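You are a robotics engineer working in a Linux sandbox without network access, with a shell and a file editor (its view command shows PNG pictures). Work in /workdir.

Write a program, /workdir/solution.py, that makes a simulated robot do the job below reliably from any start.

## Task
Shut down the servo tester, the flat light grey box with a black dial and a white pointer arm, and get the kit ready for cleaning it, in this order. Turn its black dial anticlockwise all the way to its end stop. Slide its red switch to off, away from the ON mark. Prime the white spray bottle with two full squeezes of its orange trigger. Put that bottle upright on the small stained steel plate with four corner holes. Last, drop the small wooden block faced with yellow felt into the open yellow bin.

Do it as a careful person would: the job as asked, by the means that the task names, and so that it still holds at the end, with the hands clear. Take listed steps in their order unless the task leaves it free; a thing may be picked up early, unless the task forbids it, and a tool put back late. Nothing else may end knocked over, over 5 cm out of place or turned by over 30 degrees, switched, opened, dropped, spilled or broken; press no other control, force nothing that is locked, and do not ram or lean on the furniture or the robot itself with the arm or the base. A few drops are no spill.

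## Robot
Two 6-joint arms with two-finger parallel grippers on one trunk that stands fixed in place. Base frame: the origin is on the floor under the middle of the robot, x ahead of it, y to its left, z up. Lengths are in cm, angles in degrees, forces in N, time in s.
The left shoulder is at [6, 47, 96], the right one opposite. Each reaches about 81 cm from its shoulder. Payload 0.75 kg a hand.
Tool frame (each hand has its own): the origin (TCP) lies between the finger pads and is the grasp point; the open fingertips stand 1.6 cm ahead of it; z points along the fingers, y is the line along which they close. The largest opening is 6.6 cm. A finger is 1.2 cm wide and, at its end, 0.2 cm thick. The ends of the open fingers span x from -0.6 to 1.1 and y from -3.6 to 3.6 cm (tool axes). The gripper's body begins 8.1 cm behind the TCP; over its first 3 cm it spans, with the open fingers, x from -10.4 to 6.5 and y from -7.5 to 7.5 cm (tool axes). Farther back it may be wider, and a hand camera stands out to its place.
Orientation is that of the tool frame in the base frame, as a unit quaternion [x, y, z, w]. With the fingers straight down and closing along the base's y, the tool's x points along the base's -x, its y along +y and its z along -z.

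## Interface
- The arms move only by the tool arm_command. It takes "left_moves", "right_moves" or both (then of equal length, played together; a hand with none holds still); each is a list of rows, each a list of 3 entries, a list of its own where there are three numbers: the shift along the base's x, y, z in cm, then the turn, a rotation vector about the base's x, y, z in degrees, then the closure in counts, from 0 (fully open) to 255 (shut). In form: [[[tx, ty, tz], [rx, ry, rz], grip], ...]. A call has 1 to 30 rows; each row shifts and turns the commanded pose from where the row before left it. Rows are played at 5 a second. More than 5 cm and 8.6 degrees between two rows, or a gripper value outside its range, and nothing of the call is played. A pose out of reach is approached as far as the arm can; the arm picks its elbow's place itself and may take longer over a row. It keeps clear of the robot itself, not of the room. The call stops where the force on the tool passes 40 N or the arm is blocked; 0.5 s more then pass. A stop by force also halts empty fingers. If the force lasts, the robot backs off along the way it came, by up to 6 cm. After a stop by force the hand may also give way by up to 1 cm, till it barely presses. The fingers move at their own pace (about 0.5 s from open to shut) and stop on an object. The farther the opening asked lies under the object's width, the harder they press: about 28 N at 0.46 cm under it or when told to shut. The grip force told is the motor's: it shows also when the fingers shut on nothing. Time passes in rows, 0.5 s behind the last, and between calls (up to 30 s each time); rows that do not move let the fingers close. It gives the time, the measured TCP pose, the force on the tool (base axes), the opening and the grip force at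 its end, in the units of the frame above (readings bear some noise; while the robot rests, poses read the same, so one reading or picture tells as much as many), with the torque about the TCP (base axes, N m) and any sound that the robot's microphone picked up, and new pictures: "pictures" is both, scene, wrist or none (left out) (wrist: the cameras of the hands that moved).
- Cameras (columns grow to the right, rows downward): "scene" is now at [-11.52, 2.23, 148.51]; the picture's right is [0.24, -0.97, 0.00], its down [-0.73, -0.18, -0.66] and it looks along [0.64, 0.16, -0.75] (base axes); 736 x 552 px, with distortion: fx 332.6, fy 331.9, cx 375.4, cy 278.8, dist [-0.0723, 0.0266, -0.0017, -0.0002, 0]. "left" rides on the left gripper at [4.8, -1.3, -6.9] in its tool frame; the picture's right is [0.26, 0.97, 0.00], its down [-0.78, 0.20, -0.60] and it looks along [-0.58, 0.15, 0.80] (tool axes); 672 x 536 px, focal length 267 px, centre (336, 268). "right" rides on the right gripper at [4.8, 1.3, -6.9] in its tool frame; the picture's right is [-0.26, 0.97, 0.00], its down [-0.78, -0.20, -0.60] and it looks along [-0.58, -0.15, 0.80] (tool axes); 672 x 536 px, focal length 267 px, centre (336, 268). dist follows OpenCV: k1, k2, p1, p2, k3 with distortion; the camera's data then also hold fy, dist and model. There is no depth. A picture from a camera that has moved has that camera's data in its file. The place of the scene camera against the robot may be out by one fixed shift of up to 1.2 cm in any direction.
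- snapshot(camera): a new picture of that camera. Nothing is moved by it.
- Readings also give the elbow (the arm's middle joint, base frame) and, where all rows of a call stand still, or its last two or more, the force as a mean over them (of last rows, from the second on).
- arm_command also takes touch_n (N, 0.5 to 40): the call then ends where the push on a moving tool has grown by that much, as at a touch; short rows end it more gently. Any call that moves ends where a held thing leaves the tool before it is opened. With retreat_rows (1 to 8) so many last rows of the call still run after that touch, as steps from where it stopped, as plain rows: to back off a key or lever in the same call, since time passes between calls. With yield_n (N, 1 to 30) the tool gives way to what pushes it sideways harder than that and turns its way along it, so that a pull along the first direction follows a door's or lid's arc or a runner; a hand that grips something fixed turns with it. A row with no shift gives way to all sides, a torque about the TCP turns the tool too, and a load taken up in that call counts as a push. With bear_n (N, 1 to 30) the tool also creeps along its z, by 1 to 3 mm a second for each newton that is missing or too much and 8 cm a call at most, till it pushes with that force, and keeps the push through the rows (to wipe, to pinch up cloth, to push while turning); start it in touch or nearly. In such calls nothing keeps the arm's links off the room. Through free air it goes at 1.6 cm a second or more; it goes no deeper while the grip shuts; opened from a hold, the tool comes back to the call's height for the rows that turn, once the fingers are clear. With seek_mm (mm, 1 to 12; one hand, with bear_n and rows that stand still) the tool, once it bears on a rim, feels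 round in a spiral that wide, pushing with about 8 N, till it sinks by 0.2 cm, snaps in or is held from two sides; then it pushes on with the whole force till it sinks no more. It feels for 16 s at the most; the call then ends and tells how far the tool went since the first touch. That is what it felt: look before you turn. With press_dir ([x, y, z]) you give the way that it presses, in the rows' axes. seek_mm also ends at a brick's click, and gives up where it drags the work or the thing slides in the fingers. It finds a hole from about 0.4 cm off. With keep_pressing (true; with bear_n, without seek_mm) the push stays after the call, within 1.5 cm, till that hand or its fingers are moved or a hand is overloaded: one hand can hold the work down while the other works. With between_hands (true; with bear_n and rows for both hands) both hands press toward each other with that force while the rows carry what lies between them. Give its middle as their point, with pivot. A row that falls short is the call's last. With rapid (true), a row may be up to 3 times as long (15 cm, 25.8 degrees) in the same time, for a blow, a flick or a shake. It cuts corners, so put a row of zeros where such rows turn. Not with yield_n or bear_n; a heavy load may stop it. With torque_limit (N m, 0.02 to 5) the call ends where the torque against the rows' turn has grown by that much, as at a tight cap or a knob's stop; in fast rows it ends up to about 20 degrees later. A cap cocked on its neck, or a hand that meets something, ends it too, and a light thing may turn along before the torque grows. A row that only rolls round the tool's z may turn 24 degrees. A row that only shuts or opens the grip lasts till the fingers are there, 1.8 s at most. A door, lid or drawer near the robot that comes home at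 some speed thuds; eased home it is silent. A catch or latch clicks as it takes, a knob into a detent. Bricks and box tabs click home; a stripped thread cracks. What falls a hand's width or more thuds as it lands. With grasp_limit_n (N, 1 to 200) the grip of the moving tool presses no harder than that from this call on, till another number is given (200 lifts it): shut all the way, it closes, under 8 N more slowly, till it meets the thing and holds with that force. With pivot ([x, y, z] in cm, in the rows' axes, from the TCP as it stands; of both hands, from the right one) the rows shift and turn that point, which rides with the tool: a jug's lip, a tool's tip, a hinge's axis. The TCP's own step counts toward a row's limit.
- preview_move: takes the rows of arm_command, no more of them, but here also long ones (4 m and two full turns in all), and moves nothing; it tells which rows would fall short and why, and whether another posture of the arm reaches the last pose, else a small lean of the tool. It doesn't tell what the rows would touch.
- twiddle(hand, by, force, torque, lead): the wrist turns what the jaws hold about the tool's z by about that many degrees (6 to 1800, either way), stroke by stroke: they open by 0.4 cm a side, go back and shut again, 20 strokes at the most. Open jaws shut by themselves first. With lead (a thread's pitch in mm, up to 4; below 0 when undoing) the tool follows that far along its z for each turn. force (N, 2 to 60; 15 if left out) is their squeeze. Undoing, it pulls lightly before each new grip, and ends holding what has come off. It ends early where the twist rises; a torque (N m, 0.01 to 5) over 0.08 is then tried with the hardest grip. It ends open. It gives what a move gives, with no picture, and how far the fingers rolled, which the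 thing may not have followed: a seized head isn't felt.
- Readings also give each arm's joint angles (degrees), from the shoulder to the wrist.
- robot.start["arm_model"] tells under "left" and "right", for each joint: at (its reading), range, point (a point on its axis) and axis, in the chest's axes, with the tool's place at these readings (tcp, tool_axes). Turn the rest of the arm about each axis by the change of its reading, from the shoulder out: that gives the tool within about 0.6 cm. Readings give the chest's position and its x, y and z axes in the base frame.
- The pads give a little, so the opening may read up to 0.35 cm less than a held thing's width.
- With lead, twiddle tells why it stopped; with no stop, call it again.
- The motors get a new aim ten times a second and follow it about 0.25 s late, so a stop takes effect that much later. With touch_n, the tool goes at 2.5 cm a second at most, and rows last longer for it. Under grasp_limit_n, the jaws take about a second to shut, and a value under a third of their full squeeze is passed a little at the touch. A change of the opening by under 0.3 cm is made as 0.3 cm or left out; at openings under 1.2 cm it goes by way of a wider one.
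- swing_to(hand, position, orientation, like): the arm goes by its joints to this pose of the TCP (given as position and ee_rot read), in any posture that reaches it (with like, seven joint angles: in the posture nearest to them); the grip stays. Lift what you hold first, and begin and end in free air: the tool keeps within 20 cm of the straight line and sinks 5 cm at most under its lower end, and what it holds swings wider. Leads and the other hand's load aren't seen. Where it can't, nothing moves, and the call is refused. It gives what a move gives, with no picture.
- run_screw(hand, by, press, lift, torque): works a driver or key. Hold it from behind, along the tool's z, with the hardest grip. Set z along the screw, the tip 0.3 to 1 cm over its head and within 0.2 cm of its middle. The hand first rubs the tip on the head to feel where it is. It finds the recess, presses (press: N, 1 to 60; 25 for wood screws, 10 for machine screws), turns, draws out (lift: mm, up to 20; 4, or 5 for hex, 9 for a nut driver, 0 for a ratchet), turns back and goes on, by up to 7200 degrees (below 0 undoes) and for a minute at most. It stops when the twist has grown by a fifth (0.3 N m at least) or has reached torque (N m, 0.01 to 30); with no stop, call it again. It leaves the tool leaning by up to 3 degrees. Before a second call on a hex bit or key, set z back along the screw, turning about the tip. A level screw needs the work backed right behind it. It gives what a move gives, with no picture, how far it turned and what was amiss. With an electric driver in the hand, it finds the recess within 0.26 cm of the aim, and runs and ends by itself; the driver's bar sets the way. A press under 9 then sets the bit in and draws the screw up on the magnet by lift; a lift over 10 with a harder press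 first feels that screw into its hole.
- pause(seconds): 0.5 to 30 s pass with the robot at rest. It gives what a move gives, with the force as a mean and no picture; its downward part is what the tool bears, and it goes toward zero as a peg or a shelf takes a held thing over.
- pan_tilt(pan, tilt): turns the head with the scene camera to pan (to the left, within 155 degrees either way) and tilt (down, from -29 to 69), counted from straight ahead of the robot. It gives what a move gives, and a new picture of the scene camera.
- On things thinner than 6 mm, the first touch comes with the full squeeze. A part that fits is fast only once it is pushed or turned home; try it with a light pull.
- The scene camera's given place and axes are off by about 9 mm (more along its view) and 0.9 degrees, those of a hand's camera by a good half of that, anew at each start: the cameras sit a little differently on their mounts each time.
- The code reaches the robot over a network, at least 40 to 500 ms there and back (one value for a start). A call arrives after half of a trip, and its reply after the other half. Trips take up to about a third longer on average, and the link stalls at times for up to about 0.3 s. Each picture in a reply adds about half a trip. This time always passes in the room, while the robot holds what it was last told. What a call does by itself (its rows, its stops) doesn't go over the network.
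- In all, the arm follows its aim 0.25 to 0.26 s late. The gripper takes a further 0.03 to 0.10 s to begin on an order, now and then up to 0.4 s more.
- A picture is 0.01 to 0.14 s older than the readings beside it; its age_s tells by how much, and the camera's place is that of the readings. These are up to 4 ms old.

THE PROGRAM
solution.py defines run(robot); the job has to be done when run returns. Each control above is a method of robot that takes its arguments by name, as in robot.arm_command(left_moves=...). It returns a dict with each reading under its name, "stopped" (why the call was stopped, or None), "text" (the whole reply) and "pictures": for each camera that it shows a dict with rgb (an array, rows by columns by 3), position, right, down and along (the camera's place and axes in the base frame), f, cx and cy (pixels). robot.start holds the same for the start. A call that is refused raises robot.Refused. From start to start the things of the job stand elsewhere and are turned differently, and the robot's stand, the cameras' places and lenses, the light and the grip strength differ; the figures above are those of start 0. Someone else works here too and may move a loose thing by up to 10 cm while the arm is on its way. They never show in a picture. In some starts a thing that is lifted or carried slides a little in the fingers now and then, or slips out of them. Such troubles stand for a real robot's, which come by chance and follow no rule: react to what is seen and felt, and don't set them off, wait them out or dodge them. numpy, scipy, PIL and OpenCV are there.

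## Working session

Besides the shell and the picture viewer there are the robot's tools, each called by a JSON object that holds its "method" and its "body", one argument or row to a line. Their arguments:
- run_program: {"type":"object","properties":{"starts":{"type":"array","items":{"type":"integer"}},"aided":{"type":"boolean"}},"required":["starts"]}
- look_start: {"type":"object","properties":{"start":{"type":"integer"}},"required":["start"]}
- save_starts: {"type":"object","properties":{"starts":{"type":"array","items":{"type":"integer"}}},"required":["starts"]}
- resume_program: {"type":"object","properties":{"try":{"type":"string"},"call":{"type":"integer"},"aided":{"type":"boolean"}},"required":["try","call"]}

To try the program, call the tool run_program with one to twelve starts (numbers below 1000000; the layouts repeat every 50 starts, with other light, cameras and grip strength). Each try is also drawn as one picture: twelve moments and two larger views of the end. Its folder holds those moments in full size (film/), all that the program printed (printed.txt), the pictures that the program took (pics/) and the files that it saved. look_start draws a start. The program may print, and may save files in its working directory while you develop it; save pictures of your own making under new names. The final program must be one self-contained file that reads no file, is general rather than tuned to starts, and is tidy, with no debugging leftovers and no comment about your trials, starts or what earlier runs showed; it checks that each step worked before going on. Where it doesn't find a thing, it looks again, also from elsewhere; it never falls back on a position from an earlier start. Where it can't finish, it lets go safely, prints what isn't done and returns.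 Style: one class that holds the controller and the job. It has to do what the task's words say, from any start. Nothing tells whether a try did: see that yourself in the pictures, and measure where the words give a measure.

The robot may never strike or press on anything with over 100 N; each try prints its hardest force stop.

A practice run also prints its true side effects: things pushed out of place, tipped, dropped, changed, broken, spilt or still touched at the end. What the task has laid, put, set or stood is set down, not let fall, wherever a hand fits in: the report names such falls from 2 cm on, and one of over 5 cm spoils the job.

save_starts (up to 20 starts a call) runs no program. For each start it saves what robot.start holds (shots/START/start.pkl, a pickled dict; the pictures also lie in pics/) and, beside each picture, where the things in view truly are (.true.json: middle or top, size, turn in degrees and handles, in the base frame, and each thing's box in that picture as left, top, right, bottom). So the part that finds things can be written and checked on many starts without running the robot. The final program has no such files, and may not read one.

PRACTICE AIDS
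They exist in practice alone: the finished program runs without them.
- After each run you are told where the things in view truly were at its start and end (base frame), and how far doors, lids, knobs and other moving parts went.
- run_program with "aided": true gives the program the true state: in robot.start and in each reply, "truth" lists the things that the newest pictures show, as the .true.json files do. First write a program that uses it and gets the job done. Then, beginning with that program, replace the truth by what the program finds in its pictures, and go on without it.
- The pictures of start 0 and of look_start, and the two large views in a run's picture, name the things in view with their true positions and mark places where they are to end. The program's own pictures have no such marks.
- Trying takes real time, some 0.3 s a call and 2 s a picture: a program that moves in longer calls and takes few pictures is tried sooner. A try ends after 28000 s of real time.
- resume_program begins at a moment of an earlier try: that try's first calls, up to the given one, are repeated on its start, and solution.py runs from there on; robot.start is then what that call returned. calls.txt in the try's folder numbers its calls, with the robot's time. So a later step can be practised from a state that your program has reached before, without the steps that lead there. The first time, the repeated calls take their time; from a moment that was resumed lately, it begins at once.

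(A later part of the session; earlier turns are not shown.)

```bash
cd /workdir && cat src/b_arm.py src/c_job.py
```

```text
# ---------------------------------------------------------------- arms

JOINT_LOW = np.array([-175, -104, 16, -175, -105, -175])
JOINT_HIGH = np.array([175, 70, 178, 175, 126, 175])
UPPER_ARM, FOREARM, HAND = np.array([6, 0, 30]), 30, 20
OPEN_GAP = 6.6
EASY_LIFT = 12


def shoulder(hand):
    return np.array([6, -47 * hand.side, 96])


def links(hand, joints):
    """Poses of the elbow and of the tool. Like the functions below, it also takes stacks."""
    swing, lift, bend, roll, pitch, spin = np.moveaxis(joints, -1, 0)
    s = hand.side
    elbow = shift(shoulder(hand)) @ turn('z', s * swing) @ turn('y', lift) @ shift(UPPER_ARM)
    wrist = elbow @ turn('y', bend - 90) @ shift(FOREARM) @ turn('x', s * roll) @ turn('y', pitch)
    return elbow, wrist @ turn('x', s * spin) @ shift(HAND) @ turn('y', 90)


def solve(hand, pose, flip):
    """Joint angles for a tool pose, with the wrist pitched to the side that flip (1 or -1) gives.

    A pose out of reach gives the stretched arm.
    """
    wrist = pose[..., :3, 3] - HAND * pose[..., :3, 2] - shoulder(hand)
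    span, upper = norm(wrist, axis=-1), norm(UPPER_ARM)
    rise = np.degrees(np.arcsin(wrist[..., 2] / span))
    above, below = (np.degrees(np.arccos(np.clip((a * a + span * span - b * b) / (2 * a * span), -1, 1)))
                    for a, b in ((upper, FOREARM), (FOREARM, upper)))
    lift = bearing(UPPER_ARM[::2]) - rise - above
    m = turn('y', rise - below) @ turn('z', -bearing(wrist)) @ pose @ turn('y', -90)
    pitch = flip * np.degrees(np.arccos(np.clip(m[..., 0, 0], -1, 1)))
    roll, spin = bearing(flip * m[..., [2, 1], 0] * [-1, 1]), bearing(flip * m[..., 0, [2, 1]])
    s = hand.side
    return np.stack([s * bearing(wrist), lift, 90 - rise + below - lift, s * roll, pitch, s * spin], -1)


def wrist_radius(joints):
    lift, slope = np.radians(joints[..., 1]), np.radians(joints[..., 1] + joints[..., 2])
    return UPPER_ARM[0] * np.cos(lift) + UPPER_ARM[2] * np.sin(lift) + FOREARM * np.sin(slope)


def joint_room(joints):
    """Degrees that are left to the nearest end of a joint, or to the stretched elbow."""
    return np.minimum(joints - JOINT_LOW, JOINT_HIGH - joints).min(-1)


def strain(joints):
    """How near the posture is to the end of a joint or of the reach, or to a singularity: 1 is too near."""
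    return np.max([(30 - joint_room(joints)) / 23, (80 - joints[..., 2]) / 37, (30 - abs(joints[..., 4])) / 22,
                   (20 - wrist_radius(joints)) / 12], axis=0).clip(0)


def smooth(postures):
    """Whether the joints can follow this path, with no leap and none at its end."""
    return abs(np.diff(postures, axis=0)).max() < 40 and joint_room(postures[1:]).min() > 1


def leads(joints, weight):
    """How far each joint's command must lie off it to turn it back and to turn it on, with a weight (N) in hand."""
    radius = wrist_radius(joints)
    load = weight * np.array([0, (radius + 17) / 220, 0.09, 0, 0, 0])
    sag = np.array([0, 0.032 * (radius - 7), 0.4, 0, 0, 0]) + load
    friction = np.array([0.17, 0.45 + 0.015 * radius, 0.42, 0.12, 0.2, 0.15]) + load / 4
    return -sag - friction, -sag + friction


def spare_shoulder(hand, path, flip):
    """The path, bent outward so that an upper arm that has come down far does not have to rise again.

    With a heavy load it would take a torque that is read as a force and stops the arm.
    """
    joints = solve(hand, path, flip)
    lowest = np.maximum.accumulate(joints[:, 1])
    spared = np.c_[joints[:, 0], np.where(lowest > EASY_LIFT, lowest, joints[:, 1]), joints[:, 2:]]
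    wrist, elbow = path[:, :3, 3] - HAND * path[:, :3, 2], links(hand, spared)[0][:, :3, 3]
    level = np.sqrt((FOREARM ** 2 - (elbow - wrist)[:, 2] ** 2).clip(0))
    outward = turn('z', hand.side * joints[:, 0])[:, :3, 0]
    bent = path.copy()
    bent[:, :3, 3] += outward * (level + ((elbow - wrist) * outward).sum(1))[:, None]
    return bent


# Balls (x, y, z, radius) in the tool frame that cover the gripper and, last, its open fingers.
GRIPPER_BALLS = np.array(
    [(x, y, -9.3, 1.9) for x in (-1.1, 1.1) for y in (-5.9, -3, 0, 3, 5.9)]
    + [(4.6, 0, -8.6, 2.3), (-5, 0, -11, 2.8), (-8, 0, -11, 2.8), (0, 0, -14, 4), (0, 0, -19, 4.2)]
    + [(0, side * y, z, r) for side in (-1, 1) for y, z, r in ((5, -5.5, 2.3), (4.4, -2.2, 1.6), (3.5, 0.7, 1))])
FINGER_BALLS = 6


def arm_balls(hand, joints):
    """Balls that cover forearm, gripper and fingers, in this order."""
    elbow, tool = links(hand, joints)
    forearm = np.linspace(elbow[..., :3, 3], tool[..., :3, 3] - HAND * tool[..., :3, 2], 6, endpoint=False, axis=-2)
    centres = np.concatenate([forearm, apply(tool, GRIPPER_BALLS[:, :3])], axis=-2)
    return np.insert(centres, 3, np.r_[np.full(6, 4), GRIPPER_BALLS[:, 3]], axis=-1)


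def distance(balls, things):
    """Least distance between the balls (of each set, if they are stacked) and the things that are known."""
    least = np.full(balls.shape[:-1], np.inf)
    for thing in things:
        if thing.pose is not None:
            local = apply(inv(thing.pose), balls[..., :3])
            for part in thing.parts:
                least = np.minimum(least, (local @ part.planes[:, :3].T + part.planes[:, 3]).max(-1))
    return (least - balls[..., 3]).min(-1)


def height(balls):
    """Least height of the balls above the bench."""
    return (balls[..., 2] - balls[..., 3]).min(-1) - BENCH_Z
# ---------------------------------------------------------------- the job

STANDOFF = 12
PARK = (28, 52, 119)
DIAL_STOP = 60
SWITCH_TOP = 4.0
PLATE_TOP, BIN_RIM = 0.5, 5.2
TRIGGER_OPEN, TRIGGER_SHUT, TRIGGER_TOP = 1.48, 0.8, 16.75
NECK_Z, BLOCK_GRIP_Z = 15.1, 2.7
HOVER = 2.5
BOTTLE_WEIGHT = 7
ATTEMPTS = 20
AWKWARD = 4.5

# Covariances: of a thing found from afar, of the hand against its readings, and their growth in a move.
# The hand's error is mostly a turn about the wrist.
WRIST_LEVER = np.eye(6)
WRIST_LEVER[[0, 1], [4, 3]] = np.radians([HAND, -HAND])
THING_DOUBT = np.diag([1.9, 1.9, 0.2, 0.3, 0.3, 7]) ** 2
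HAND_DOUBT = WRIST_LEVER @ np.diag([0.8, 0.8, 0.8, 2.8, 2.8, 3.2]) ** 2 @ WRIST_LEVER.T
GROWING_DOUBT = block_diag(np.diag([0.12, 0.12, 0.02, 0.1, 0.1, 1]) ** 2, HAND_DOUBT / 25)


def grasp_at(point, heading, lean, depth, roll=0):
    """Tool pose that has the point in the middle of the pads, depth ahead of the TCP."""
    return tool_pose(point, heading, lean) @ turn('z', roll) @ shift(-0.28, 0, -depth)


def about(point, pose):
    return shift(point) @ pose @ shift(-np.asarray(point))


def raised(pose, way):
    return shift(0, 0, way) @ pose


def backed(pose, way):
    return pose @ shift(0, 0, -way)


def option(cost, grasp, *stations):
    """A way to work on a thing: the tool's pose on it, and the poses that this frame then passes."""
    return Record(cost=cost, grasp=grasp, stations=stations)


def new_thing(name, parts, sure):
    """sure is the merit from which a find is trusted; wariness grows when a look from near does not bear it out."""
    return Record(name=name, parts=parts, sure=sure, pose=None, merit=0.0, trust=1.0, wariness=1.0)


def corners(thing, pose):
    """The corners of the thing at a pose (or at each of a stack), as balls of no size."""
    return np.insert(apply(pose, np.vstack([part.points for part in thing.parts])), 3, 0, axis=-1)


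class Job:
    """Controller of both arms and the steps of the job. A RuntimeError is a setback: the step starts anew."""

    def __init__(self, robot):
        self.robot = robot
        self.rng = np.random.default_rng(0)
        self.hands = [Record(name=name, side=side, opening=OPEN_GAP, lead=np.zeros(6), skew=np.eye(4),
                             mount_score=0.0, load=None, weight=0, engaged=False, way_out=None)
                      for name, side in (('right', 1), ('left', -1))]
        self.read(robot.start)
        self.head = robot.start['head pan, tilt']
        for hand in self.hands:
            view = view_of(robot.start['pictures'][hand.name])
            hand.mount = hand.given_mount = inv(hand.pose) @ view.pose
            self.calibrate(hand, view)
        self.bottle = new_thing('bottle', bottle_model(), 0.18)
        self.block = new_thing('block', block_model(), 0.35)
        self.bin = new_thing('bin', bin_model(), 0.3)
        self.tester = new_thing('tester', tester_model(), 0.17)
        self.plate = new_thing('plate', plate_model(), 0.17)
        self.things = [self.bottle, self.block, self.bin, self.tester, self.plate]
        self.drift = np.zeros(3)
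        self.landmark = None
        self.doubt = None
        self.bench = None
        self.latest_plan = None
        self.failed_plans = []
        self.squeezes = 0
        self.block_taken = False

    def run(self):
        steps = [('turn the dial to its stop', self.turn_dial),
                 ('slide the switch to off', self.switch_off),
                 ('prime the bottle', self.prime_bottle),
                 ('put the bottle on the plate', self.place_bottle),
                 ('drop the block into the bin', self.drop_block),
                 ('see that the bottle still stands on the plate', self.keep_bottle)]
        for number, (name, step) in enumerate(steps):
            if not self.attempt(name, step):
                print('Not done:', '; '.join(name for name, _ in steps[number:]))
                return
        print('All done.')

    def attempt(self, name, step):
        """Run a step until it reports that its result holds; the hands end clear in any case."""
        self.failed_plans = []
        for _ in range(ATTEMPTS):
            self.latest_plan = None
            try:
                self.withdraw()
                if step():
                    break
            except (RuntimeError, self.robot.Refused) as setback:
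                print(f'Setback ({name}): {setback}')
                if self.latest_plan:
                    self.failed_plans.append(self.latest_plan)
        else:
            step = None
        try:
            self.withdraw()
        except (RuntimeError, self.robot.Refused) as setback:
            print(f'Setback (withdrawing): {setback}')
        return step is not None

    # ------------------------------------------------------------ moving

    def read(self, reply):
        for hand in self.hands:
            hand.pose = shift(np.array(reply[hand.name + '_position']))
            hand.pose[:3, :3] = Rotation.from_quat(reply[hand.name + '_ee_rot']).as_matrix()
            hand.joints = np.delete(reply[hand.name + '_joint angles'], 2)
            hand.gap = reply[hand.name + '_finger_gap']

    def call(self, control, **arguments):
        reply = control(**arguments)
        self.read(reply)
        if reply['stopped']:
            raise RuntimeError(reply['stopped'])
        return reply

    def play(self, hand, aims, openings, **options):
        """Send the steps between the aims as rows; gives the text of the replies."""
        rows = []
        for (a, b), opening in zip(pairwise(aims), openings):
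            move, spin = step_between(a, b)
            count = int(max(norm(move) / 4.8, norm(spin) / 8.4)) + 1
            closure = int(np.clip(255 * (1 - opening / OPEN_GAP), 0, 255))
            rows += [[(move / count).tolist(), (spin / count).tolist(), closure]] * count
        return ' '.join(self.call(self.robot.arm_command, **{hand.name + '_moves': rows[i:i + 30]}, **options)['text']
                        for i in range(0, len(rows), 30))

    def grip(self, hand, opening, force=200):
        hand.opening = opening
        self.play(hand, [hand.pose] * 2, [opening], grasp_limit_n=force)

    def course(self, hand, goals, pace):
        """The postures that take the tool straight through the goals, as far as a heavy load allows."""
        flip = np.sign(hand.joints[4]) or 1
        path = straight([hand.pose] + [goal @ inv(hand.skew) for goal in goals], pace)
        return solve(hand, spare_shoulder(hand, path, flip) if hand.weight else path, flip)

    def move(self, hand, *goals, pace=2.0, openings=None):
        """Lead the tool through the goals, allowing for the sag and friction of the joints."""
        postures = self.course(hand, goals, pace)
        if not smooth(postures):
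            raise RuntimeError('the arm cannot follow this line')
        aims = [links(hand, postures[0] + hand.lead)[1]]
        for before, joints in pairwise(postures):
            low, high = leads(joints, hand.weight)
            hand.lead = np.clip(hand.lead + 12 * (joints - before), low, high)
            aims.append(links(hand, joints + hand.lead)[1])
        try:
            text = self.play(hand, aims, openings or [hand.opening] * len(aims))
        except RuntimeError:
            hand.lead = np.clip(0, *leads(hand.joints, hand.weight))
            raise
        hand.opening = openings[-1] if openings else hand.opening
        reached = solve(hand, hand.pose, np.sign(postures[-1, 4]))
        stuck = abs(reached - postures[0]) < 0.1
        hand.lead = np.clip(hand.lead + stuck * (postures[-1] - reached), low, high)
        return text

    def settle(self, hand, goal, tolerance=0.12):
        for _ in range(4):
            miss, spin = step_between(hand.pose @ hand.skew, goal)
            if norm(miss) < tolerance and norm(spin) < 1:
                return
            self.move(hand, goal)
        if norm(step_between(hand.pose @ hand.skew, goal)[0]) > tolerance + 0.4:
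            raise RuntimeError('the hand does not get to its place')

    def swing(self, hand, joints):
        pose = links(hand, joints)[1]
        self.call(self.robot.swing_to, hand=hand.name, position=pose[:3, 3].tolist(),
                  orientation=Rotation.from_matrix(pose[:3, :3]).as_quat().tolist(),
                  like=np.insert(joints, 2, 0).tolist())
        hand.lead = np.clip(joints - hand.joints, *leads(joints, 0))

    def free_way(self, hand, goal, least_spread):
        """Postures that lead to the goal, by a way round if the direct one comes too near anything."""
        def room(joints):
            balls = arm_balls(hand, joints)
            return np.min([distance(balls, self.things), height(balls) - 3, wrist_radius(joints) - 4,
                           joint_room(joints)], axis=0)

        start, shares = hand.joints, np.linspace(0, 1, 17)
        wanted = np.minimum(6, np.minimum(room(start) + 15 * shares, room(goal) + 15 * shares[::-1])) - 1
        best, best_lack = None, np.inf
        for spread in np.linspace(least_spread, 40, 300):
            via = (start + goal) / 2 + spread * (self.rng.standard_normal(6) - (0, 0.5, 0, 0, 0, 0))
            postures = np.vstack([np.linspace(start, via, 9), np.linspace(via, goal, 9)[1:]])
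            lack = (wanted - room(postures)).max()
            if lack < best_lack:
                best, best_lack = postures, lack
            if lack <= 0:
                break
        if best_lack > 2:
            raise RuntimeError('no free way')
        for number, joints in enumerate(best):
< truncated lines 331-360 >
...way_out = raised(load.planned, -1.4), raised(load.planned, -1.7)

    def release(self, hand, opening):
        self.grip(hand, opening)
        hand.load, hand.weight = None, 0

    def put_back(self, hand):
        """Set what the hand holds down where it came from or, failing that, where it is."""
        load = hand.load
        origin, load.origin = load.origin, None
        if hand.gap < load.least:
            self.release(hand, load.opening)
        elif origin is None:
            self.set_down(hand, raised(load.thing.pose, load.height - load.thing.pose[2, 3]))
        else:
            self.set_down(hand, raised(self.bring(hand, raised(origin, HOVER)), -HOVER))

    def centre_on_bottle(self, hand, grasp):
        """Shift the tool to a place on the bottle, which is taken as upright about its neck; gives the way."""
        bottle, pose = self.bottle, hand.pose @ hand.skew
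        seen = self.see_at_hand(hand, bottle, (0.5, 1, 0.6, 3, 4, 3))
        bottle.pose = shift(*(seen @ shift(0, 0, NECK_Z))[:2, 3], bottle.pose[2, 3]) @ turn('z', bearing(seen[:2, 0]))
        miss = (bottle.pose @ grasp - pose)[:3, 3]
        if norm(miss) > 0.45:
            self.move(hand, shift(miss) @ pose, pace=0.8)
        return norm(miss)

    def leave_bottle(self, hand):
        """Take the fingers off the bottle below its trigger. If it leans on one it is dragged, so it is watched."""
        (below, free), hand.way_out = hand.way_out, None
        self.centre_on_bottle(hand, below)
        self.grip(hand, OPEN_GAP)
        for lower in (0, 0.4, 0.8):
            for _ in range(4):
                if self.centre_on_bottle(hand, raised(free, -lower)) < 0.45:
                    break
            pose = hand.pose @ hand.skew
            self.move(hand, backed(pose, 2.2), pace=0.8)
            seen = self.see_at_hand(hand, self.bottle, (0.5, 0.5, 1.5, 3, 4, 3))
            if norm(((seen - self.bottle.pose) @ shift(0, 0, NECK_Z))[:2, 3]) < 1.2:
                return
            self.move(hand, pose, pace=0.8)

    def back_out(self, hand):
        """Free the fingers from the work and draw them straight back, as far as the arm can."""
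        if hand.way_out:
            self.leave_bottle(hand)
        pose, flip = hand.pose @ hand.skew, np.sign(hand.joints[4]) or 1
        for way in np.arange(STANDOFF, 2, -1.5):
            if smooth(solve(hand, straight([hand.pose, backed(hand.pose, way + 0.5)], 2), flip)):
                self.move(hand, backed(pose, 2), backed(pose, way))
                break
        hand.engaged = False

    def withdraw(self):
        """Let go safely of whatever is held and take both hands out of the way."""
        for hand in self.hands:
            if hand.load:
                self.put_back(hand)
            elif hand.engaged and hand.opening < hand.gap - 0.3:
                self.grip(hand, hand.gap + 1.5)
            if hand.engaged:
                self.back_out(hand)
            self.park(hand)

    # ------------------------------------------------------------ seeing

    def picture(self, camera):
        return view_of(self.robot.snapshot(camera=camera)['pictures'][camera])

    def scene_view(self):
        view = self.picture('scene')
        view.pose = shift(self.drift) @ view.pose
        for hand in self.hands:
            balls = arm_balls(hand, hand.joints)
            centres = apply(inv(view.pose), balls[:, :3])
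            for pixel, radius in zip(project(view, centres), (balls[:, 3] + 1) * view.focus[0] / centres[:, 2]):
                if radius > 0:
                    cv2.circle(view.hidden, pixel.astype(int).tolist(), int(radius), 1, -1)
        return view

    def calibrate(self, hand, view):
        """Learn from the open fingers' outline how the camera truly sits on the hand."""
        for depth in (-1.3, -0.45, 0.45, 1.3):
            seed = hand.given_mount @ shift(0, 0, depth)
            fit = locate(finger_model(hand.gap), view, lambda state: inv(seed @ twist(state)),
                         np.diag([0.4, 0.4, 0.3, 0.5, 0.5, 0.5]) ** 2, self.rng)
            if fit.score > hand.mount_score:
                hand.mount, hand.mount_score = seed @ twist(fit.state), fit.score

    def hand_view(self, hand):
        """A picture of the hand's camera, placed by all that is known, with the fingers masked."""
        view = self.picture(hand.name)
        hand.pose = view.pose @ inv(hand.given_mount)
        if hand.mount_score < 0.87 and hand.gap > OPEN_GAP - 0.2:
            self.calibrate(hand, view)
        view.pose = hand.pose @ hand.skew @ hand.mount
        hide(view, finger_model(hand.gap), inv(hand.mount), 7)
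        if hand.load:
            hide(view, hand.load.thing.parts, inv(hand.load.grasp @ hand.mount), 12)
        return view

    def views(self):
        """The scene from the head, then the bench from each hand in turn."""
        for pan, tilt in ((0, 45), (-20, 36)):
            if abs(np.subtract(self.head, (pan, tilt))).max() > 2:
                self.head = self.call(self.robot.pan_tilt, pan=pan, tilt=tilt)['head pan, tilt']
            yield self.scene_view()
        for (x, y, heading), hand in product(((34, 16, 15), (44, 30, 60)), self.hands):
            self.travel(hand, solve(hand, tool_pose((x, -y * hand.side, 120), heading * hand.side, 20), 1))
            self.grip(hand, OPEN_GAP)
            view = self.hand_view(hand)
            self.park(hand)
            yield view

    def find(self, thing, view, maps):
        """Look for the thing where it last was, else everywhere."""
        fits = []
        if thing.pose is not None:
            raise_by = PLATE_TOP * (thing is self.bottle and self.on_plate(4.5))
            standing = shift(*thing.pose[:2, 3], BENCH_Z + raise_by) @ turn('z', bearing(thing.pose[:2, 0]))
            fits.append(settle_on(thing.parts, view, maps, standing, self.rng, 4))
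        if not fits or fits[0].merit < 1.2 * thing.sure:
            fits.append(search(thing.parts, view, maps, self.rng))
        fits[0].merit *= thing.trust
        fit = max(fits, key=lambda fit: fit.merit)
        if fit.merit > max(thing.merit, 0.6 * thing.sure):
            thing.pose, thing.merit = fit.pose, fit.merit
            hide(view, thing.parts, inv(view.pose) @ thing.pose, 1)

    def survey(self, *needed):
        """Find all things anew, looking from further places while a needed one is in doubt."""
        for thing in self.things:
            covered = thing is self.plate and self.on_plate(4.5)
            thing.trust, thing.merit = 1.0 if thing.merit < thing.sure else 2.5 if covered else 1.5, 0.0
        for number, view in enumerate(self.views()):
            maps = likeness(view)
            for thing in self.things:
                if thing.merit < thing.sure * thing.wariness:
                    self.find(thing, view, maps)
            if number == 0:
                self.bench = Record(view=view, likeness=maps['bench'])
                self.use_landmark()
            if all(thing.merit >= thing.sure * thing.wariness for thing in needed):
                break
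        for thing in needed:
            if not thing.merit:
                raise RuntimeError(f'the {thing.name} is not to be seen')

    def use_landmark(self):
        """Learn the scene camera's error from a thing that a hand has just seen from near."""
        if self.landmark and self.landmark.thing.merit:
            error = self.landmark.position - self.landmark.thing.pose[:3, 3]
            if norm(error) < 7:
                self.correct_scene(error)
        self.landmark = None

    def correct_scene(self, error, but=None):
        correction = shift(error[0], error[1])
        self.drift = self.drift + correction[:3, 3]
        self.bench.view.pose = correction @ self.bench.view.pose
        for thing in self.things:
            if thing is not but and thing.pose is not None:
                thing.pose = correction @ thing.pose

    def look(self, hand, thing, loose=None, least_score=0.24):
        """Fit the thing in the hand's picture, and with it the hand's skew against its readings.

        loose gives how far the thing may have been pushed since the last look; without it, the other
        things are put right along with this one. Gives the picture, truly placed.
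        """
        view = self.hand_view(hand)
        if loose is not None:
            self.doubt[:6, :6] += np.diag(np.square(loose))

        def place(state):
            camera = hand.pose @ hand.skew @ twist(state[..., 6:]) @ hand.mount
            return inv(camera) @ thing.pose @ twist(state[..., :6])

        fit = locate(thing.parts, view, place, self.doubt, self.rng, 18)
        if fit.score < 0.4:
            fit = max(fit, locate(thing.parts, view, place, self.doubt, self.rng, 36), key=lambda fit: fit.score)
        if fit.score < least_score or fit.seen < 0.07:
            thing.merit, thing.wariness = 0.0, min(1.25 * thing.wariness, 2)
            raise RuntimeError(f'the {thing.name} is not where it was')
        error = thing.pose[:3, :3] @ fit.state[:3]
        thing.pose, hand.skew = thing.pose @ twist(fit.state[:6]), hand.skew @ twist(fit.state[6:])
        if norm(error) > 3.5:
            self.landmark = Record(thing=thing, position=thing.pose[:3, 3])
            raise RuntimeError(f'the {thing.name} is {norm(error):.0f} cm from where it seemed to be')
        if loose is None:
            self.correct_scene(error, but=thing)
        self.doubt = fit.cov + GROWING_DOUBT
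        view.pose = hand.pose @ hand.skew @ hand.mount
        return view

    def first_look(self, hand, thing):
        """Look at a thing that is known only from the scene picture."""
        self.doubt = block_diag(THING_DOUBT * thing.wariness ** 2, HAND_DOUBT)
        self.look(hand, thing, least_score=0.32)
        thing.wariness = 1.0

    def see_at_hand(self, hand, thing, loose):
        """The pose of a thing between the fingers, which may have given way by loose (tool axes)."""
        view, tool = self.picture(hand.name), hand.pose @ hand.skew
        hide(view, finger_model(hand.gap), inv(hand.mount), 7)
        held = inv(tool) @ thing.pose
        fit = locate(thing.parts, view, lambda state: inv(hand.mount) @ twist(state) @ held,
                     np.diag(loose) ** 2, self.rng, 24)
        return tool @ twist(fit.state) @ held if fit.score > 0.3 else thing.pose

    def look_at_load(self, hand):
        """See how the thing now lies between the fingers."""
        thing = hand.load.thing
        thing.pose = self.see_at_hand(hand, thing, (0.4, 0.15, 0.4, 1.5, 6, 1.5))
        hand.load.grasp = inv(thing.pose) @ hand.pose @ hand.skew

    # ------------------------------------------------------------ planning

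    def clearance(self, hand, postures, thing):
        """Least distance of the arm to the bench and to all things but the one that it works on."""
        balls = arm_balls(hand, postures)
        body, fingers = balls[..., :-FINGER_BALLS, :], balls[..., -FINGER_BALLS:, :]
        others = [other for other in self.things if other is not thing]
        tall = [other for other in others if other is self.bottle]
        return np.min([distance(body, others), distance(fingers, tall), height(body) + 1])

    def plan(self, thing, options):
        """The best of the options, with the hand and the first posture for it, or None if none is feasible."""
        options = list(options)
        if not options:
            return None
        keys = np.array([[thing.pose, *choice.stations] @ choice.grasp for choice in options])
        keys = np.concatenate([backed(keys[:, :1], STANDOFF), keys, backed(keys[:, -1:], 8)], axis=1)
        fingers = np.insert(apply(keys[:, 1], GRIPPER_BALLS[-FINGER_BALLS:, :3]), 3, GRIPPER_BALLS[-FINGER_BALLS:, 3], 2)
        beside = distance(fingers, [other for other in self.things if other not in (thing, self.plate)])
        costs = [choice.cost for choice in options] + 2 * (1.5 - beside).clip(0) ** 2
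        plans, heavy = [], thing is self.bottle and bool(options[0].stations)
        for hand, flip in product(self.hands, (1, -1)):
            postures = solve(hand, keys, flip)
            worst = strain(postures).max(1)
            first, last = postures[:, 1, 1], postures[:, -2, 1]
            rise = (first + np.maximum(1.5, first / 8 - 1) - last).clip(0) * (heavy & (first > EASY_LIFT - 2))
            again = sum(np.exp(-(norm(postures[:, 0] - failed.start, axis=1) / 40) ** 2)
                        for failed in self.failed_plans if failed.hand is hand)
            total = costs + worst ** 2 + worst ** 3 + worst ** 10 + rise ** 2 / 2 + 0.8 * again
            plans += [Record(cost=total[i], hand=hand, flip=flip, poses=keys[i], thing=thing, origin=thing.pose,
                             grasp=options[i].grasp, stations=options[i].stations, drift=self.drift)
                      for i in np.flatnonzero((worst < 1.15) & (rise < 3))]
        best = None
        for plan in sorted(plans, key=lambda plan: plan.cost):
            if best and plan.cost >= best.cost:
                break
            postures = solve(plan.hand, straight(plan.poses, 4), plan.flip)
            worst = strain(postures).max()
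            if worst < 1.15 and smooth(postures):
                room = self.clearance(plan.hand, postures, thing)
                plan.cost += 0.1 * max(0, 6 - room) ** 2 + 3 * max(0, 2.5 - room) + 20 * max(0, worst - 1)
                plan.start = postures[0]
                if room > 0.7 and not (best and plan.cost >= best.cost):
                    best = plan
        return best

    def suppose(self, thing, pose, planner):
        """What the planner gives with the thing at another pose."""
        true_pose, thing.pose = thing.pose, pose
        plan = planner()
        thing.pose = true_pose
        return plan

    def approach(self, plan, opening, stops=(7, 3.5)):
        """Bring the open fingers before the thing, steering by the hand's camera."""
        if not plan:
            raise RuntimeError('no hand gets at it')
        hand, thing, self.latest_plan = plan.hand, plan.thing, plan
        self.grip(hand, OPEN_GAP)
        self.travel(hand, plan.start)
        hand.skew = np.eye(4)
        self.first_look(hand, thing)
        hand.opening, hand.engaged = opening, True
        self.settle(hand, backed(thing.pose @ plan.grasp, STANDOFF - 1), 0.6)
        for way in stops:
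            self.settle(hand, backed(thing.pose @ plan.grasp, way), 0.3)
            view = self.look(hand, thing)
        return view

    def close_in(self, plan):
        for way in (2.2, 0):
            self.settle(plan.hand, backed(plan.thing.pose @ plan.grasp, way))

    def pinch(self, hand, force, least, most):
        self.grip(hand, 0, force)
        self.call(self.robot.pause, seconds=0.5)
        if not least < hand.gap < most:
            raise RuntimeError(f'the fingers shut to {hand.gap:.1f} cm, which is not what they should hold')
```

```bash
cd /workdir && cat src/d_steps.py; cat build.sh; cat dev/hook.py
```

```text
    # ------------------------------------------------------------ carrying

    def plan_bottle(self, goals):
        """Take the bottle by its neck, clear of the trigger, to one of the goals (cost, pose)."""
        start, options = self.bottle.pose, []
        grasps = [*product(range(-90, 91, 15), (60, 75, 88)), *product((170, 180, -170), [88])]
        for (heading, lean), (cost, goal) in product(grasps, goals):
            grasp = grasp_at((0, 0, NECK_Z), heading, lean, 0.2)
            if all(abs(bearing((pose @ grasp)[:2, 2])) < 115 for pose in (start, goal)):
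                options.append(option(cost + abs(lean - 80) / 40 + (heading / 180) ** 2, grasp,
                                      raised(start, HOVER), raised(goal, HOVER), goal))
        return self.plan(self.bottle, options)

    def plan_block(self, goals, askew=(0,)):
        """Take the block from above, across its width, to one of the goals (cost, pose)."""
        start, options = self.block.pose, []
        grasps = [(lean / 60 + (angle / 15) ** 2,
                   grasp_at((0, 0, BLOCK_GRIP_Z + (lean > 50) * 0.3), side + angle, lean, 0.6))
                  for side, angle, lean in product((0, 180), askew, (0, 15, 30, 40, 48, 56))]
        for (cost, goal), detour in product(goals, (0, 8)):
            stations = raised(start, HOVER), shift(-detour, 0, 4) @ between(start, goal, 0.4), raised(goal, 5), goal
            options += [option(cost + effort + detour / 20, grasp, *stations) for effort, grasp in grasps]
        return self.plan(self.block, options)

    def pick_up(self, plan):
        """Grasp the bottle or the block."""
        bottle = plan and plan.thing is self.bottle
        opening = 4.8 if bottle and abs(plan.grasp[0, 1]) > 0.6 else OPEN_GAP
        least, most = (1.7, 3.3) if bottle else (3.4, 5.9)
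        self.approach(plan, opening)
        hand, thing = plan.hand, plan.thing
        self.close_in(plan)
        self.pinch(hand, 200, least, most)
        hand.weight = BOTTLE_WEIGHT * bottle
        hand.load = Record(thing=thing, grasp=inv(thing.pose) @ hand.pose @ hand.skew, planned=plan.grasp,
                           origin=thing.pose, height=thing.pose[2, 3], opening=opening, least=least)

    def carry(self, hand, *stations, pace=1.5):
        """Move what the hand holds through the stations, and see that it is still held."""
        load = hand.load
        try:
            self.move(hand, *(station @ load.grasp for station in stations), pace=pace)
        finally:
            load.thing.pose = hand.pose @ hand.skew @ inv(load.grasp)
        if hand.gap < load.least:
            raise RuntimeError(f'the {load.thing.name} has slipped out')

    def lift(self, hand, level):
        """Raise what the hand holds till it truly is that high above where it stood."""
        load = hand.load
        goal = raised(load.thing.pose, load.height + level - load.thing.pose[2, 3])
        for _ in range(3):
            if load.thing.pose[2, 3] < goal[2, 3] - 0.4:
                self.carry(hand, goal, pace=0.8)

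    def bring(self, hand, goal):
        """Carry to the goal, or to that place but turned a little; gives the pose that was taken.

        The joints' friction can pass for a stop, so it is tried once more, higher and slower.
        """
        try:
            self.lift(hand, HOVER)
            stations = self.route(hand, goal)
            self.carry(hand, *stations)
        except RuntimeError:
            if hand.gap < hand.load.least:
                raise
            self.lift(hand, HOVER + 1.3)
            stations = self.route(hand, raised(goal, 1))
            stations.append(raised(stations[-1], -1))
            self.carry(hand, *stations, pace=0.7)
        return stations[-1]

    def route(self, hand, goal):
        """Stations that take what the hand holds to the goal, as low as the things on the way allow."""
        load = hand.load
        thing, start, routes = load.thing, load.thing.pose, []
        others = [other for other in self.things if other not in (thing, self.plate)]
        way = goal[:3, 3] - start[:3, 3]
        side = np.cross(way, (0, 0, 1)) / max(norm(way[:2]), 1e-3)
        turns = (0, -7, 7, -15, 15, -25, 25)
        for level, aside, angle in product(BENCH_Z + np.array([0, 5.5, 8]), (0, -4, 4, -8, 8, -13, 13), turns):
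            end = about(goal[:3, 3], turn('z', angle)) @ goal
            stations = [raised(pose, max(0, level - pose[2, 3]))
                        for pose in (start, shift(aside * side) @ between(start, end, 0.5), end)] + [end]
            postures = self.course(hand, [station @ load.grasp for station in stations], 3)
            path = links(hand, postures)[1] @ hand.skew @ inv(load.grasp)
            miss = norm(step_between(path[-1], end)[0])
            if smooth(postures) and miss < 3:
                room = min(distance(corners(thing, path), others).min(), self.clearance(hand, postures, thing))
                cost = (level - BENCH_Z) / 3 + abs(aside) / 10 + abs(angle) / 12 + miss ** 2
                routes.append((cost + max(0, 3 - room) ** 2 + strain(postures).max() ** 6, stations))
        if not routes:
            raise RuntimeError('no way to carry it there')
        return min(routes, key=lambda route: route[0])[1]

    def transfer(self, plan):
        """Pick the thing up and set it down at the plan's last station."""
        self.pick_up(plan)
        hand, goal = plan.hand, shift(self.drift - plan.drift) @ plan.stations[-1]
        goal = raised(self.bring(hand, raised(goal, HOVER)), -HOVER)
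        self.look_at_load(hand)
        for level in (1.8, 1.2):
            self.carry(hand, raised(goal, level), pace=0.8)
        self.set_down(hand, goal)

    # ------------------------------------------------------------ making room

    def is_bare(self, points):
        view = self.bench.view
        return sample(self.bench.likeness, project(view, apply(inv(view.pose), points))) > 0.1

    def is_free(self, thing, pose, margin):
        """Whether the thing could stand there on the bare bench, with a margin round its foot."""
        points = corners(thing, np.eye(4))[:, :3]
        rim = points[points[:, 2] < 1] * (1, 1, 0)
        rim = rim * (1 + margin / norm(rim, axis=1, keepdims=True))
        foot = apply(pose, np.vstack([rim, 0.7 * rim, 0.35 * rim]))
        bare = self.is_bare(foot) | (norm(foot - thing.pose[:3, 3], axis=1) < 5.5)
        others = [other for other in self.things if other is not thing]
        return bare.mean() > 0.98 and distance(np.insert(foot, 3, 0.5, axis=1), others) > 0

    def removals(self, thing):
        """Plans for carrying the thing to free places."""
        spots = bench_grid(1.5)
        away = norm(spots - thing.pose[:3, 3], axis=1)
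        spots = spots[(away < 28) & (self.is_bare(spots) | (away < 3))]
        goals = (shift(self.rng.choice(spots)) @ turn('z', bearing(thing.pose[:2, 0]) + change)
                 for change in self.rng.uniform(-100, 100, 5000))
        for goal in islice((goal for goal in goals if self.is_free(thing, goal, 1.8)), 700):
            goal = [(norm(goal - thing.pose) / 30, goal)]
            yield self.plan_bottle(goal) if thing is self.bottle else self.plan_block(goal, (0, -12, 12, -22, 22))

    def make_room(self, planner, *movers):
        """If the planner's plan is awkward or missing, move one of the movers so that it gets better.

        Tells whether something was moved.
        """
        plan = planner()
        limit = plan.cost if plan else np.inf
        for mover in movers:
            if limit < AWKWARD or mover.merit < mover.sure:
                continue
            ways = []
            for first in self.removals(mover):
                second = first and first.cost < limit and self.suppose(mover, first.stations[-1], planner)
                if second and first.cost + second.cost < limit:
                    ways.append((first.cost + second.cost, first))
                if len(ways) == 14:
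                    break
            if ways:
                self.transfer(min(ways, key=lambda way: way[0])[1])
                return True
        return False

    # ------------------------------------------------------------ the steps
    # A step gives True once it has seen its result, and else is run again.

    def plan_dial(self):
        return self.plan(self.tester, [
            option(lean / 50 + (stroke < 90), grasp_at(DIAL, heading, lean, 0.75),
                   *(self.tester.pose @ about(DIAL, turn('z', share * stroke)) for share in (0.5, 1)))
            for heading, lean, stroke in product(range(-180, 180, 15), (0, 12, 24, 36), (90, 46))])

    def turn_dial(self):
        self.survey(self.tester, self.bottle)
        if self.make_room(self.plan_dial, self.bottle):
            return False
        plan = self.plan_dial()
        view = self.approach(plan, 4.2)
        hand, tester = plan.hand, self.tester
        mark = dial_mark(view, inv(view.pose) @ tester.pose)
        if mark is None:
            raise RuntimeError('the mark on the dial does not show')
        stroke = min(bearing((inv(plan.origin) @ plan.stations[-1])[:2, 0]), max(wrap(DIAL_STOP - mark), 0) + 9)
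        self.close_in(plan)
        self.pinch(hand, 8, 1.7, 2.7)
        # The hand's skew stems from the arm and doesn't turn with the wrist, so it is put down to the tester.
        held = inv(tester.pose) @ hand.pose @ hand.skew
        tester.pose, hand.skew = hand.pose @ inv(held), np.eye(4)
        arc = [tester.pose @ about(DIAL, turn('z', angle)) @ held for angle in np.linspace(0, stroke, 19)]
        # The tester is light: pressed down, it stays put while the dial turns.
        self.move(hand, *(raised(pose, -1) for pose in arc), raised(arc[-1], -0.5), pace=4)
        self.grip(hand, 4.2)
        self.move(hand, backed(hand.pose @ hand.skew, 4))
        self.grip(hand, OPEN_GAP)
        self.doubt[6:, 6:] += HAND_DOUBT
        view = self.look(hand, tester, (0.5, 0.5, 0, 0, 0, 4))
        mark = dial_mark(view, inv(view.pose) @ tester.pose)
        return mark is not None and abs(mark - DIAL_STOP) < 5

    def plan_switch(self):
        """Pinch the knob squarely, as the tester turns into line with the fingers."""
        knob, options = np.r_[SWITCH_ON[:2], SWITCH_TOP], []
        for side, askew, lean in product(range(0, 360, 90), (0, -8, 8), (0, 12, 24, 36)):
            depth = 1.6 - (0.38 - 0.5 * np.sin(np.radians(lean))) / np.cos(np.radians(lean))
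            options.append(option(lean / 50 + abs(askew) / 8, grasp_at(knob, side + askew, lean, depth),
                                  self.tester.pose @ shift(-SWITCH_TRAVEL)))
        return self.plan(self.tester, options)

    def switch_off(self):
        self.survey(self.tester, self.bottle)
        if self.make_room(self.plan_switch, self.bottle):
            return False
        plan = self.plan_switch()
        view = self.approach(plan, 3.2)
        hand, tester = plan.hand, self.tester
        slid = switch_travel(view, inv(view.pose) @ tester.pose, self.rng) or 0.0
        if slid < 0.85 * SWITCH_TRAVEL:
            plan.grasp = shift(-slid) @ plan.grasp
            self.close_in(plan)
            self.pinch(hand, 200, 0.7, 2.1)
            start = hand.pose @ hand.skew
            end = tester.pose @ shift(slid - SWITCH_TRAVEL - 0.5) @ inv(tester.pose) @ start
            self.move(hand, raised(start, -1), raised(end, -1), end, pace=0.3)
            self.grip(hand, 3.2)
            self.move(hand, backed(hand.pose @ hand.skew, 4))
        self.grip(hand, OPEN_GAP)
        tester.parts = tester_model(SWITCH_TRAVEL)
        view = self.look(hand, tester, (0.5, 0.5, 0, 0, 0, 4))
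        slid = switch_travel(view, inv(view.pose) @ tester.pose, self.rng) or 0.0
        tester.parts = tester_model(slid)
        return slid > 0.85 * SWITCH_TRAVEL

    def plan_trigger(self):
        """Span neck and trigger from the side, with the fingers' upper edges at TRIGGER_TOP."""
        options = []
        for side, lean in product((-90, 90), (55, 65, 75, 88)):
            edge = (1 + 0.6 * np.cos(np.radians(lean))) / np.sin(np.radians(lean))
            grasp = grasp_at((TRIGGER_OPEN, 0, TRIGGER_TOP - edge), side, lean, 0.4)
            if abs(bearing((self.bottle.pose @ grasp)[:2, 2])) < 115:
                options.append(option(abs(lean - 85) / 25, grasp))
        return self.plan(self.bottle, options)

    def prime_bottle(self):
        bottle = self.bottle
        self.survey(bottle)
        if self.make_room(self.plan_trigger, bottle):
            return False
        plan = self.plan_trigger()
        self.approach(plan, OPEN_GAP)
        hand, start, forward = plan.hand, bottle.pose @ plan.grasp, bottle.pose[:3, 0]
        self.close_in(plan)
        # The open fingers barely clear neck and trigger, so they leave below the trigger, centred on the neck.
        hand.way_out = shift(-0.2, 0, -1.7) @ plan.grasp, shift(-TRIGGER_OPEN, 0, -2.4) @ plan.grasp
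        stages = [shift(share * (TRIGGER_SHUT - TRIGGER_OPEN) * forward) @ start for share in (0.1, 0.5, 1, 1, 1)]
        while self.squeezes < 2:
            heard = self.move(hand, *stages, openings=[5.7, 5.1, 4.4, 0, 0])
            full = 'click' in heard or 4 < hand.gap < 4.9
            self.squeezes += full
            self.move(hand, *stages[1::-1], start, openings=[5.1, 5.7, OPEN_GAP])
            if not full:
                raise RuntimeError('the trigger did not go all the way')
            self.settle(hand, start, 0.2)
        return True

    def on_plate(self, tolerance):
        if self.plate.pose is None or self.bottle.pose is None:
            return False
        return norm((self.bottle.pose - self.plate.pose)[:2, 3]) < tolerance

    def plan_placing(self):
        centre, own, goals = self.plate.pose[:3, 3], bearing(self.bottle.pose[:2, 0]), []
        for change in range(-120, 121, 20):
            across = abs(wrap(own + change - bearing(self.plate.pose[:2, 0]), 180))
            goal = shift(centre[0], centre[1], BENCH_Z + PLATE_TOP) @ turn('z', own + change)
            if distance(corners(self.bottle, goal), [self.block]) > 0.5:
                goals.append((abs(change) / 150 + across / 150, goal))
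        return self.plan_bottle(goals)

    def place_bottle(self):
        bottle, block = self.bottle, self.block
        self.survey(bottle, self.plate)
        if self.on_plate(2.2):
            return True
        if self.make_room(self.plan_placing, bottle, block):
            return False
        plan = self.plan_placing()
        # On the plate the bottle may bar the way to the block; then the block is moved aside first.
        if not (plan and self.bin.merit and not self.block_taken
                and self.make_room(lambda: self.suppose(bottle, plan.stations[-1], self.plan_drop), block)):
            self.transfer(plan)
        return False

    def keep_bottle(self):
        self.survey(self.bottle, self.plate)
        return self.on_plate(3) or self.place_bottle()

    def plan_drop(self):
        """Hold the block in the mouth of the bin, tipped if that eases the arm."""
        goals = []
        for side, skew, tip, pitch in product((0, 180), (0, -10, 10), (0, -14, 14, -28, 28), (0, -20, 20)):
            pose = turn('z', side + skew) @ about((0, 0, 1.85), turn('y', pitch) @ turn('x', tip))
            level = BIN_RIM + 2.1 - BLOCK_GRIP_Z + 2.7 * abs(np.sin(np.radians(tip)))
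            goals.append(((abs(skew) + abs(tip) + abs(pitch)) / 20, self.bin.pose @ raised(pose, level)))
        return self.plan_block(goals)

    def sight_bin(self):
        """Whether the block has left the bench and a look from near shows it in the bin."""
        self.survey(self.bin)
        plan = self.plan(self.bin, [option(lean / 50, grasp_at((0, 0, BIN_RIM), heading, lean, 0))
                                    for heading, lean in product(range(0, 360, 30), (0, 20, 40))])
        view = self.approach(plan, OPEN_GAP, stops=[7])
        return bin_filled(view, inv(view.pose) @ self.bin.pose)

    def drop_block(self):
        block, box = self.block, self.bin
        if self.block_taken and self.sight_bin():
            return True
        self.block_taken = False
        if not self.keep_bottle():
            return False
        self.survey(block, box)
        if self.make_room(self.plan_drop, block):
            return False
        plan = self.plan_drop()
        if not plan and self.make_room(self.plan_drop, self.bottle):
            return False
        in_bin = plan and inv(box.pose) @ plan.stations[-1]
        self.pick_up(plan)
        hand = plan.hand
        self.block_taken = True
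        self.bring(hand, raised(box.pose @ in_bin, 5))
        self.look_at_load(hand)
        self.first_look(hand, box)
        # The fingers stay above the rim: opened inside the bin, they would jam in it.
        tool = in_bin @ hand.load.grasp
        tool = raised(tool, BIN_RIM + 1.1 - apply(tool, list(product((-0.6, 1.1), (-3, 3), [1.6])))[:, 2].min())
        self.settle(hand, raised(box.pose @ tool, 2), 0.25)
        self.look(hand, box)
        self.settle(hand, box.pose @ tool, 0.25)
        self.release(hand, 5.5)
        self.move(hand, raised(hand.pose @ hand.skew, 4))
        self.grip(hand, OPEN_GAP)
        block.pose, block.merit = None, 0.0
        view = self.look(hand, box, (0.5, 0.5, 0, 0, 0, 4), least_score=0.4)
        return bin_filled(view, inv(view.pose) @ box.pose)


def run(robot):
    Job(robot).run()
#!/bin/bash
cd /workdir
python - "$@" <<'PY'
import sys
r=lambda n:open(f'/workdir/src/{n}.py').read()
s=r('a_base')+'\n\n'+r('b_arm')+'\n\n'+r('c_job')+'\n'+r('d_steps')
if sys.argv[1:2]==['dev']:
    h=open('/workdir/dev/hook.py').read().replace('ONLY = []','ONLY = %r'%sys.argv[2:])
    s+=h+"\n\n_print=print\n_log=open('log.txt','w')\ndef print(*a,**k):\n    k.pop('flush',None); k.pop('file',None); _print(*a,file=_log,flush=True,**k)\n    if str(a[0]).startswith(('Setback','Not done','All done')): _print(*a)\n"
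open('/workdir/solution.py','w').write(s); compile(s,'s','exec'); print(len(s.splitlines()),'lines')
PY


import sys, time, json, traceback
sys.path.insert(0, '/workdir/dev')
import lib
np.set_printoptions(linewidth=200, suppress=True, precision=2)
G = globals()
ONLY = []


class Spy:
    def __init__(s, robot):
        s.r = robot; s.start = robot.start; s.Refused = robot.Refused; s.truth = {}; s.n = 0; s.note(robot.start); s.time = 0
    def note(s, r):
        for t in r.get('truth', []):
            o = s.truth.get(t['name'])
            if o and t['name'] in lib.NAMES.values() and 'centre' in t and norm(np.subtract(t['centre'], o['centre'])) > 0.8:
                print('      [%d] MOVED' % s.n, t['name'][-6:], np.round(o['centre'], 1), '>', np.round(t['centre'], 1), 'yaw', o.get('yaw'), '>', t.get('yaw'), t.get('tilt', ''))
            s.truth[t['name']] = t
        if 'left_force' in r: s.force = {h: r[h + '_force'] for h in ('left', 'right')}
        s.time = r.get('time', getattr(s, 'time', 0))
        return r
    def __getattr__(s, name):
        def f(**k):
            s.n += 1
            r = s.note(getattr(s.r, name)(**k))
            if 'heard' in r.get('text', ''): print('      [%d] heard' % s.n, r['text'].split('heard')[-1][:60].strip())
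            if r.get('stopped'): print('      [%d] STOPPED' % s.n, r['stopped'], [(r[h + '_position'], r[h + '_force'], r[h + '_joint angles']) for h in ('left', 'right') if h + '_moves' in k or k.get('hand') == h])
            return r
        return f


class DevJob(Job):
    ims = []
    def say(s, *a): print('%5.1f [%d]' % (s.robot.time, s.robot.n), *a, flush=True)
    def err(s, thing):
        if thing.pose is None: return '-'
        try: T = lib.true_pose(G, s.robot.truth, thing.name)
        except KeyError: return '(%.1f %.1f %.1f y%.0f t%.0f)' % (*thing.pose[:3, 3], bearing(thing.pose[:2, 0]), tilt_of(thing.pose))
        e = thing.pose[:3, 3] - T[:3, 3]
        return 'err(%.1f %.1f %.1f y%.0f t%.0f)' % (*e, wrap(bearing(thing.pose[:2, 0]) - bearing(T[:2, 0]), 360 if thing.name in ('bottle', 'tester') else 180), tilt_of(thing.pose))
    def attempt(s, name, step):
        if ONLY and not any(w in name for w in ONLY): return True
        def logged():
            s.say('==', name)
            r = step(); s.say('   ->', r); return r
        return super().attempt(name, logged)
    def survey(s, *needed):
        t = time.process_time()
        try: super().survey(*needed)
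        finally: s.say('survey %.1fs' % (time.process_time() - t), ' '.join('%s %.2f %s' % (t.name, t.merit, s.err(t)) for t in s.things))
    def approach(s, p, *a, **k):
        if p:
            z = p.poses[1][:3, 2]
            s.say('plan', p.thing.name, p.hand.name, 'flip', p.flip, 'cost %.2f' % p.cost, 'heading %.0f lean %.0f' % (bearing(-p.poses[1][:2, 0] + z[:2]), 180 - tilt_of(p.poses[1])), p.start.round(), 'goal', p.stations[-1][:2, 3].round() if len(p.stations) else '')
        return super().approach(p, *a, **k)
    def lift(s, hand, level):
        super().lift(hand, level); s.say('  lifted %.1f' % (hand.load.thing.pose[2, 3] - hand.load.height), 'gap', hand.gap)
    def make_room(s, *a):
        t = time.process_time(); r = super().make_room(*a)
        if r or time.process_time() - t > 3: s.say('ROOM', r, '%.0fs' % (time.process_time() - t))
        return r
    def settle(s, hand, goal, *a):
        try: super().settle(hand, goal, *a)
        except RuntimeError:
            want = solve(hand, goal @ inv(hand.skew), np.sign(hand.joints[4]))
            s.say('  SETTLE miss', step_between(hand.pose @ hand.skew, goal)[0], 'q', hand.joints, 'dq', want - hand.joints, 'lead', hand.lead, 'F', s.robot.force[hand.name]); raise
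    def look(s, hand, thing, *a, **k):
        try: return super().look(hand, thing, *a, **k)
        finally:
            f, parts, view, place = LAST
            s.say('  look', thing.name, 'score %.2f seen %.2f' % (f.score, f.seen), s.err(thing), 'd', f.state[[0, 1, 2, 5]], 'skew', np.concatenate(step_between(np.eye(4), hand.skew)).round(1), 'mount %.2f' % hand.mount_score)
            s.keep(thing.name)
    def keep(s, name):
        f, parts, view, place = LAST
        s.ims.append(lib.label(lib.draw(G, parts, view, place(f.state) if not hasattr(f, 'placed') else f.placed, 300, 25), '%d %s %.2f' % (s.robot.n, name, f.score)))
    def see_at_hand(s, hand, thing, *a):
        r = super().see_at_hand(hand, thing, *a); f = LAST[0]; s.say('  load score %.2f seen %.2f' % (f.score, f.seen), f.state.round(1), s.bot() if thing is s.bottle else ''); s.keep('load'); return r
    def bot(s):
        b, t = s.robot.truth.get(lib.NAMES['bottle']), s.robot.truth.get(lib.NAMES['bottle'] + ' trigger')
        return 'true %s yaw %s tilt %s' % (np.round(b['centre'], 1), b.get('yaw'), b.get('tilt')) if b else ''
    def close_in(s, plan):
        super().close_in(plan); m, r = step_between(plan.hand.pose @ plan.hand.skew, plan.thing.pose @ plan.grasp); s.say('  closed in, miss', m, r.round(1), s.bot() if plan.thing is s.bottle else '')
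    def pinch(s, hand, *a):
        try: super().pinch(hand, *a)
        finally: s.say('  pinch gap', hand.gap)
    def move(s, hand, *goals, **k):
        r = super().move(hand, *goals, **k)
        if k.get('openings'): s.say('  squeeze gap', hand.gap, 'miss', (inv(goals[-1]) @ hand.pose @ hand.skew)[:3, 3].round(1), s.bot())
        if hand.load and k.get('pace') != 0.5: s.say('  carried, miss', *step_between(goals[-1], hand.pose @ hand.skew), 'q', hand.joints[1:3], 'F', s.robot.force[hand.name])
        if k.get('pace') in (0.3, 0.5): s.say('  slow move miss', step_between(hand.pose @ hand.skew, goals[-1])[0], 'gap', hand.gap)
        return r


def _wrap(name):
    f = G[name]
    def g(*a, **k):
        r = f(*a, **k); print('        ', name, r); return r
    G[name] = g
for _n in ('dial_mark', 'switch_travel', 'bin_filled'): _wrap(_n)
_locate = locate
LAST = None
def locate(parts, view, place, cov, rng, effort=8):
    f = _locate(parts, view, place, cov, rng, effort)
    f.placed = place(f.state)
    v = Record(**vars(view))
    G['LAST'] = (f, parts, v, place)
    return f


def run(robot):
    job = DevJob(Spy(robot))
    try: job.run()
    except Exception: traceback.print_exc(file=sys.stdout); raise
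    finally:
        if job.ims: lib.sheet(job.ims, 'looks.png', 6)
        print('cpu %.0f s' % time.process_time())
```

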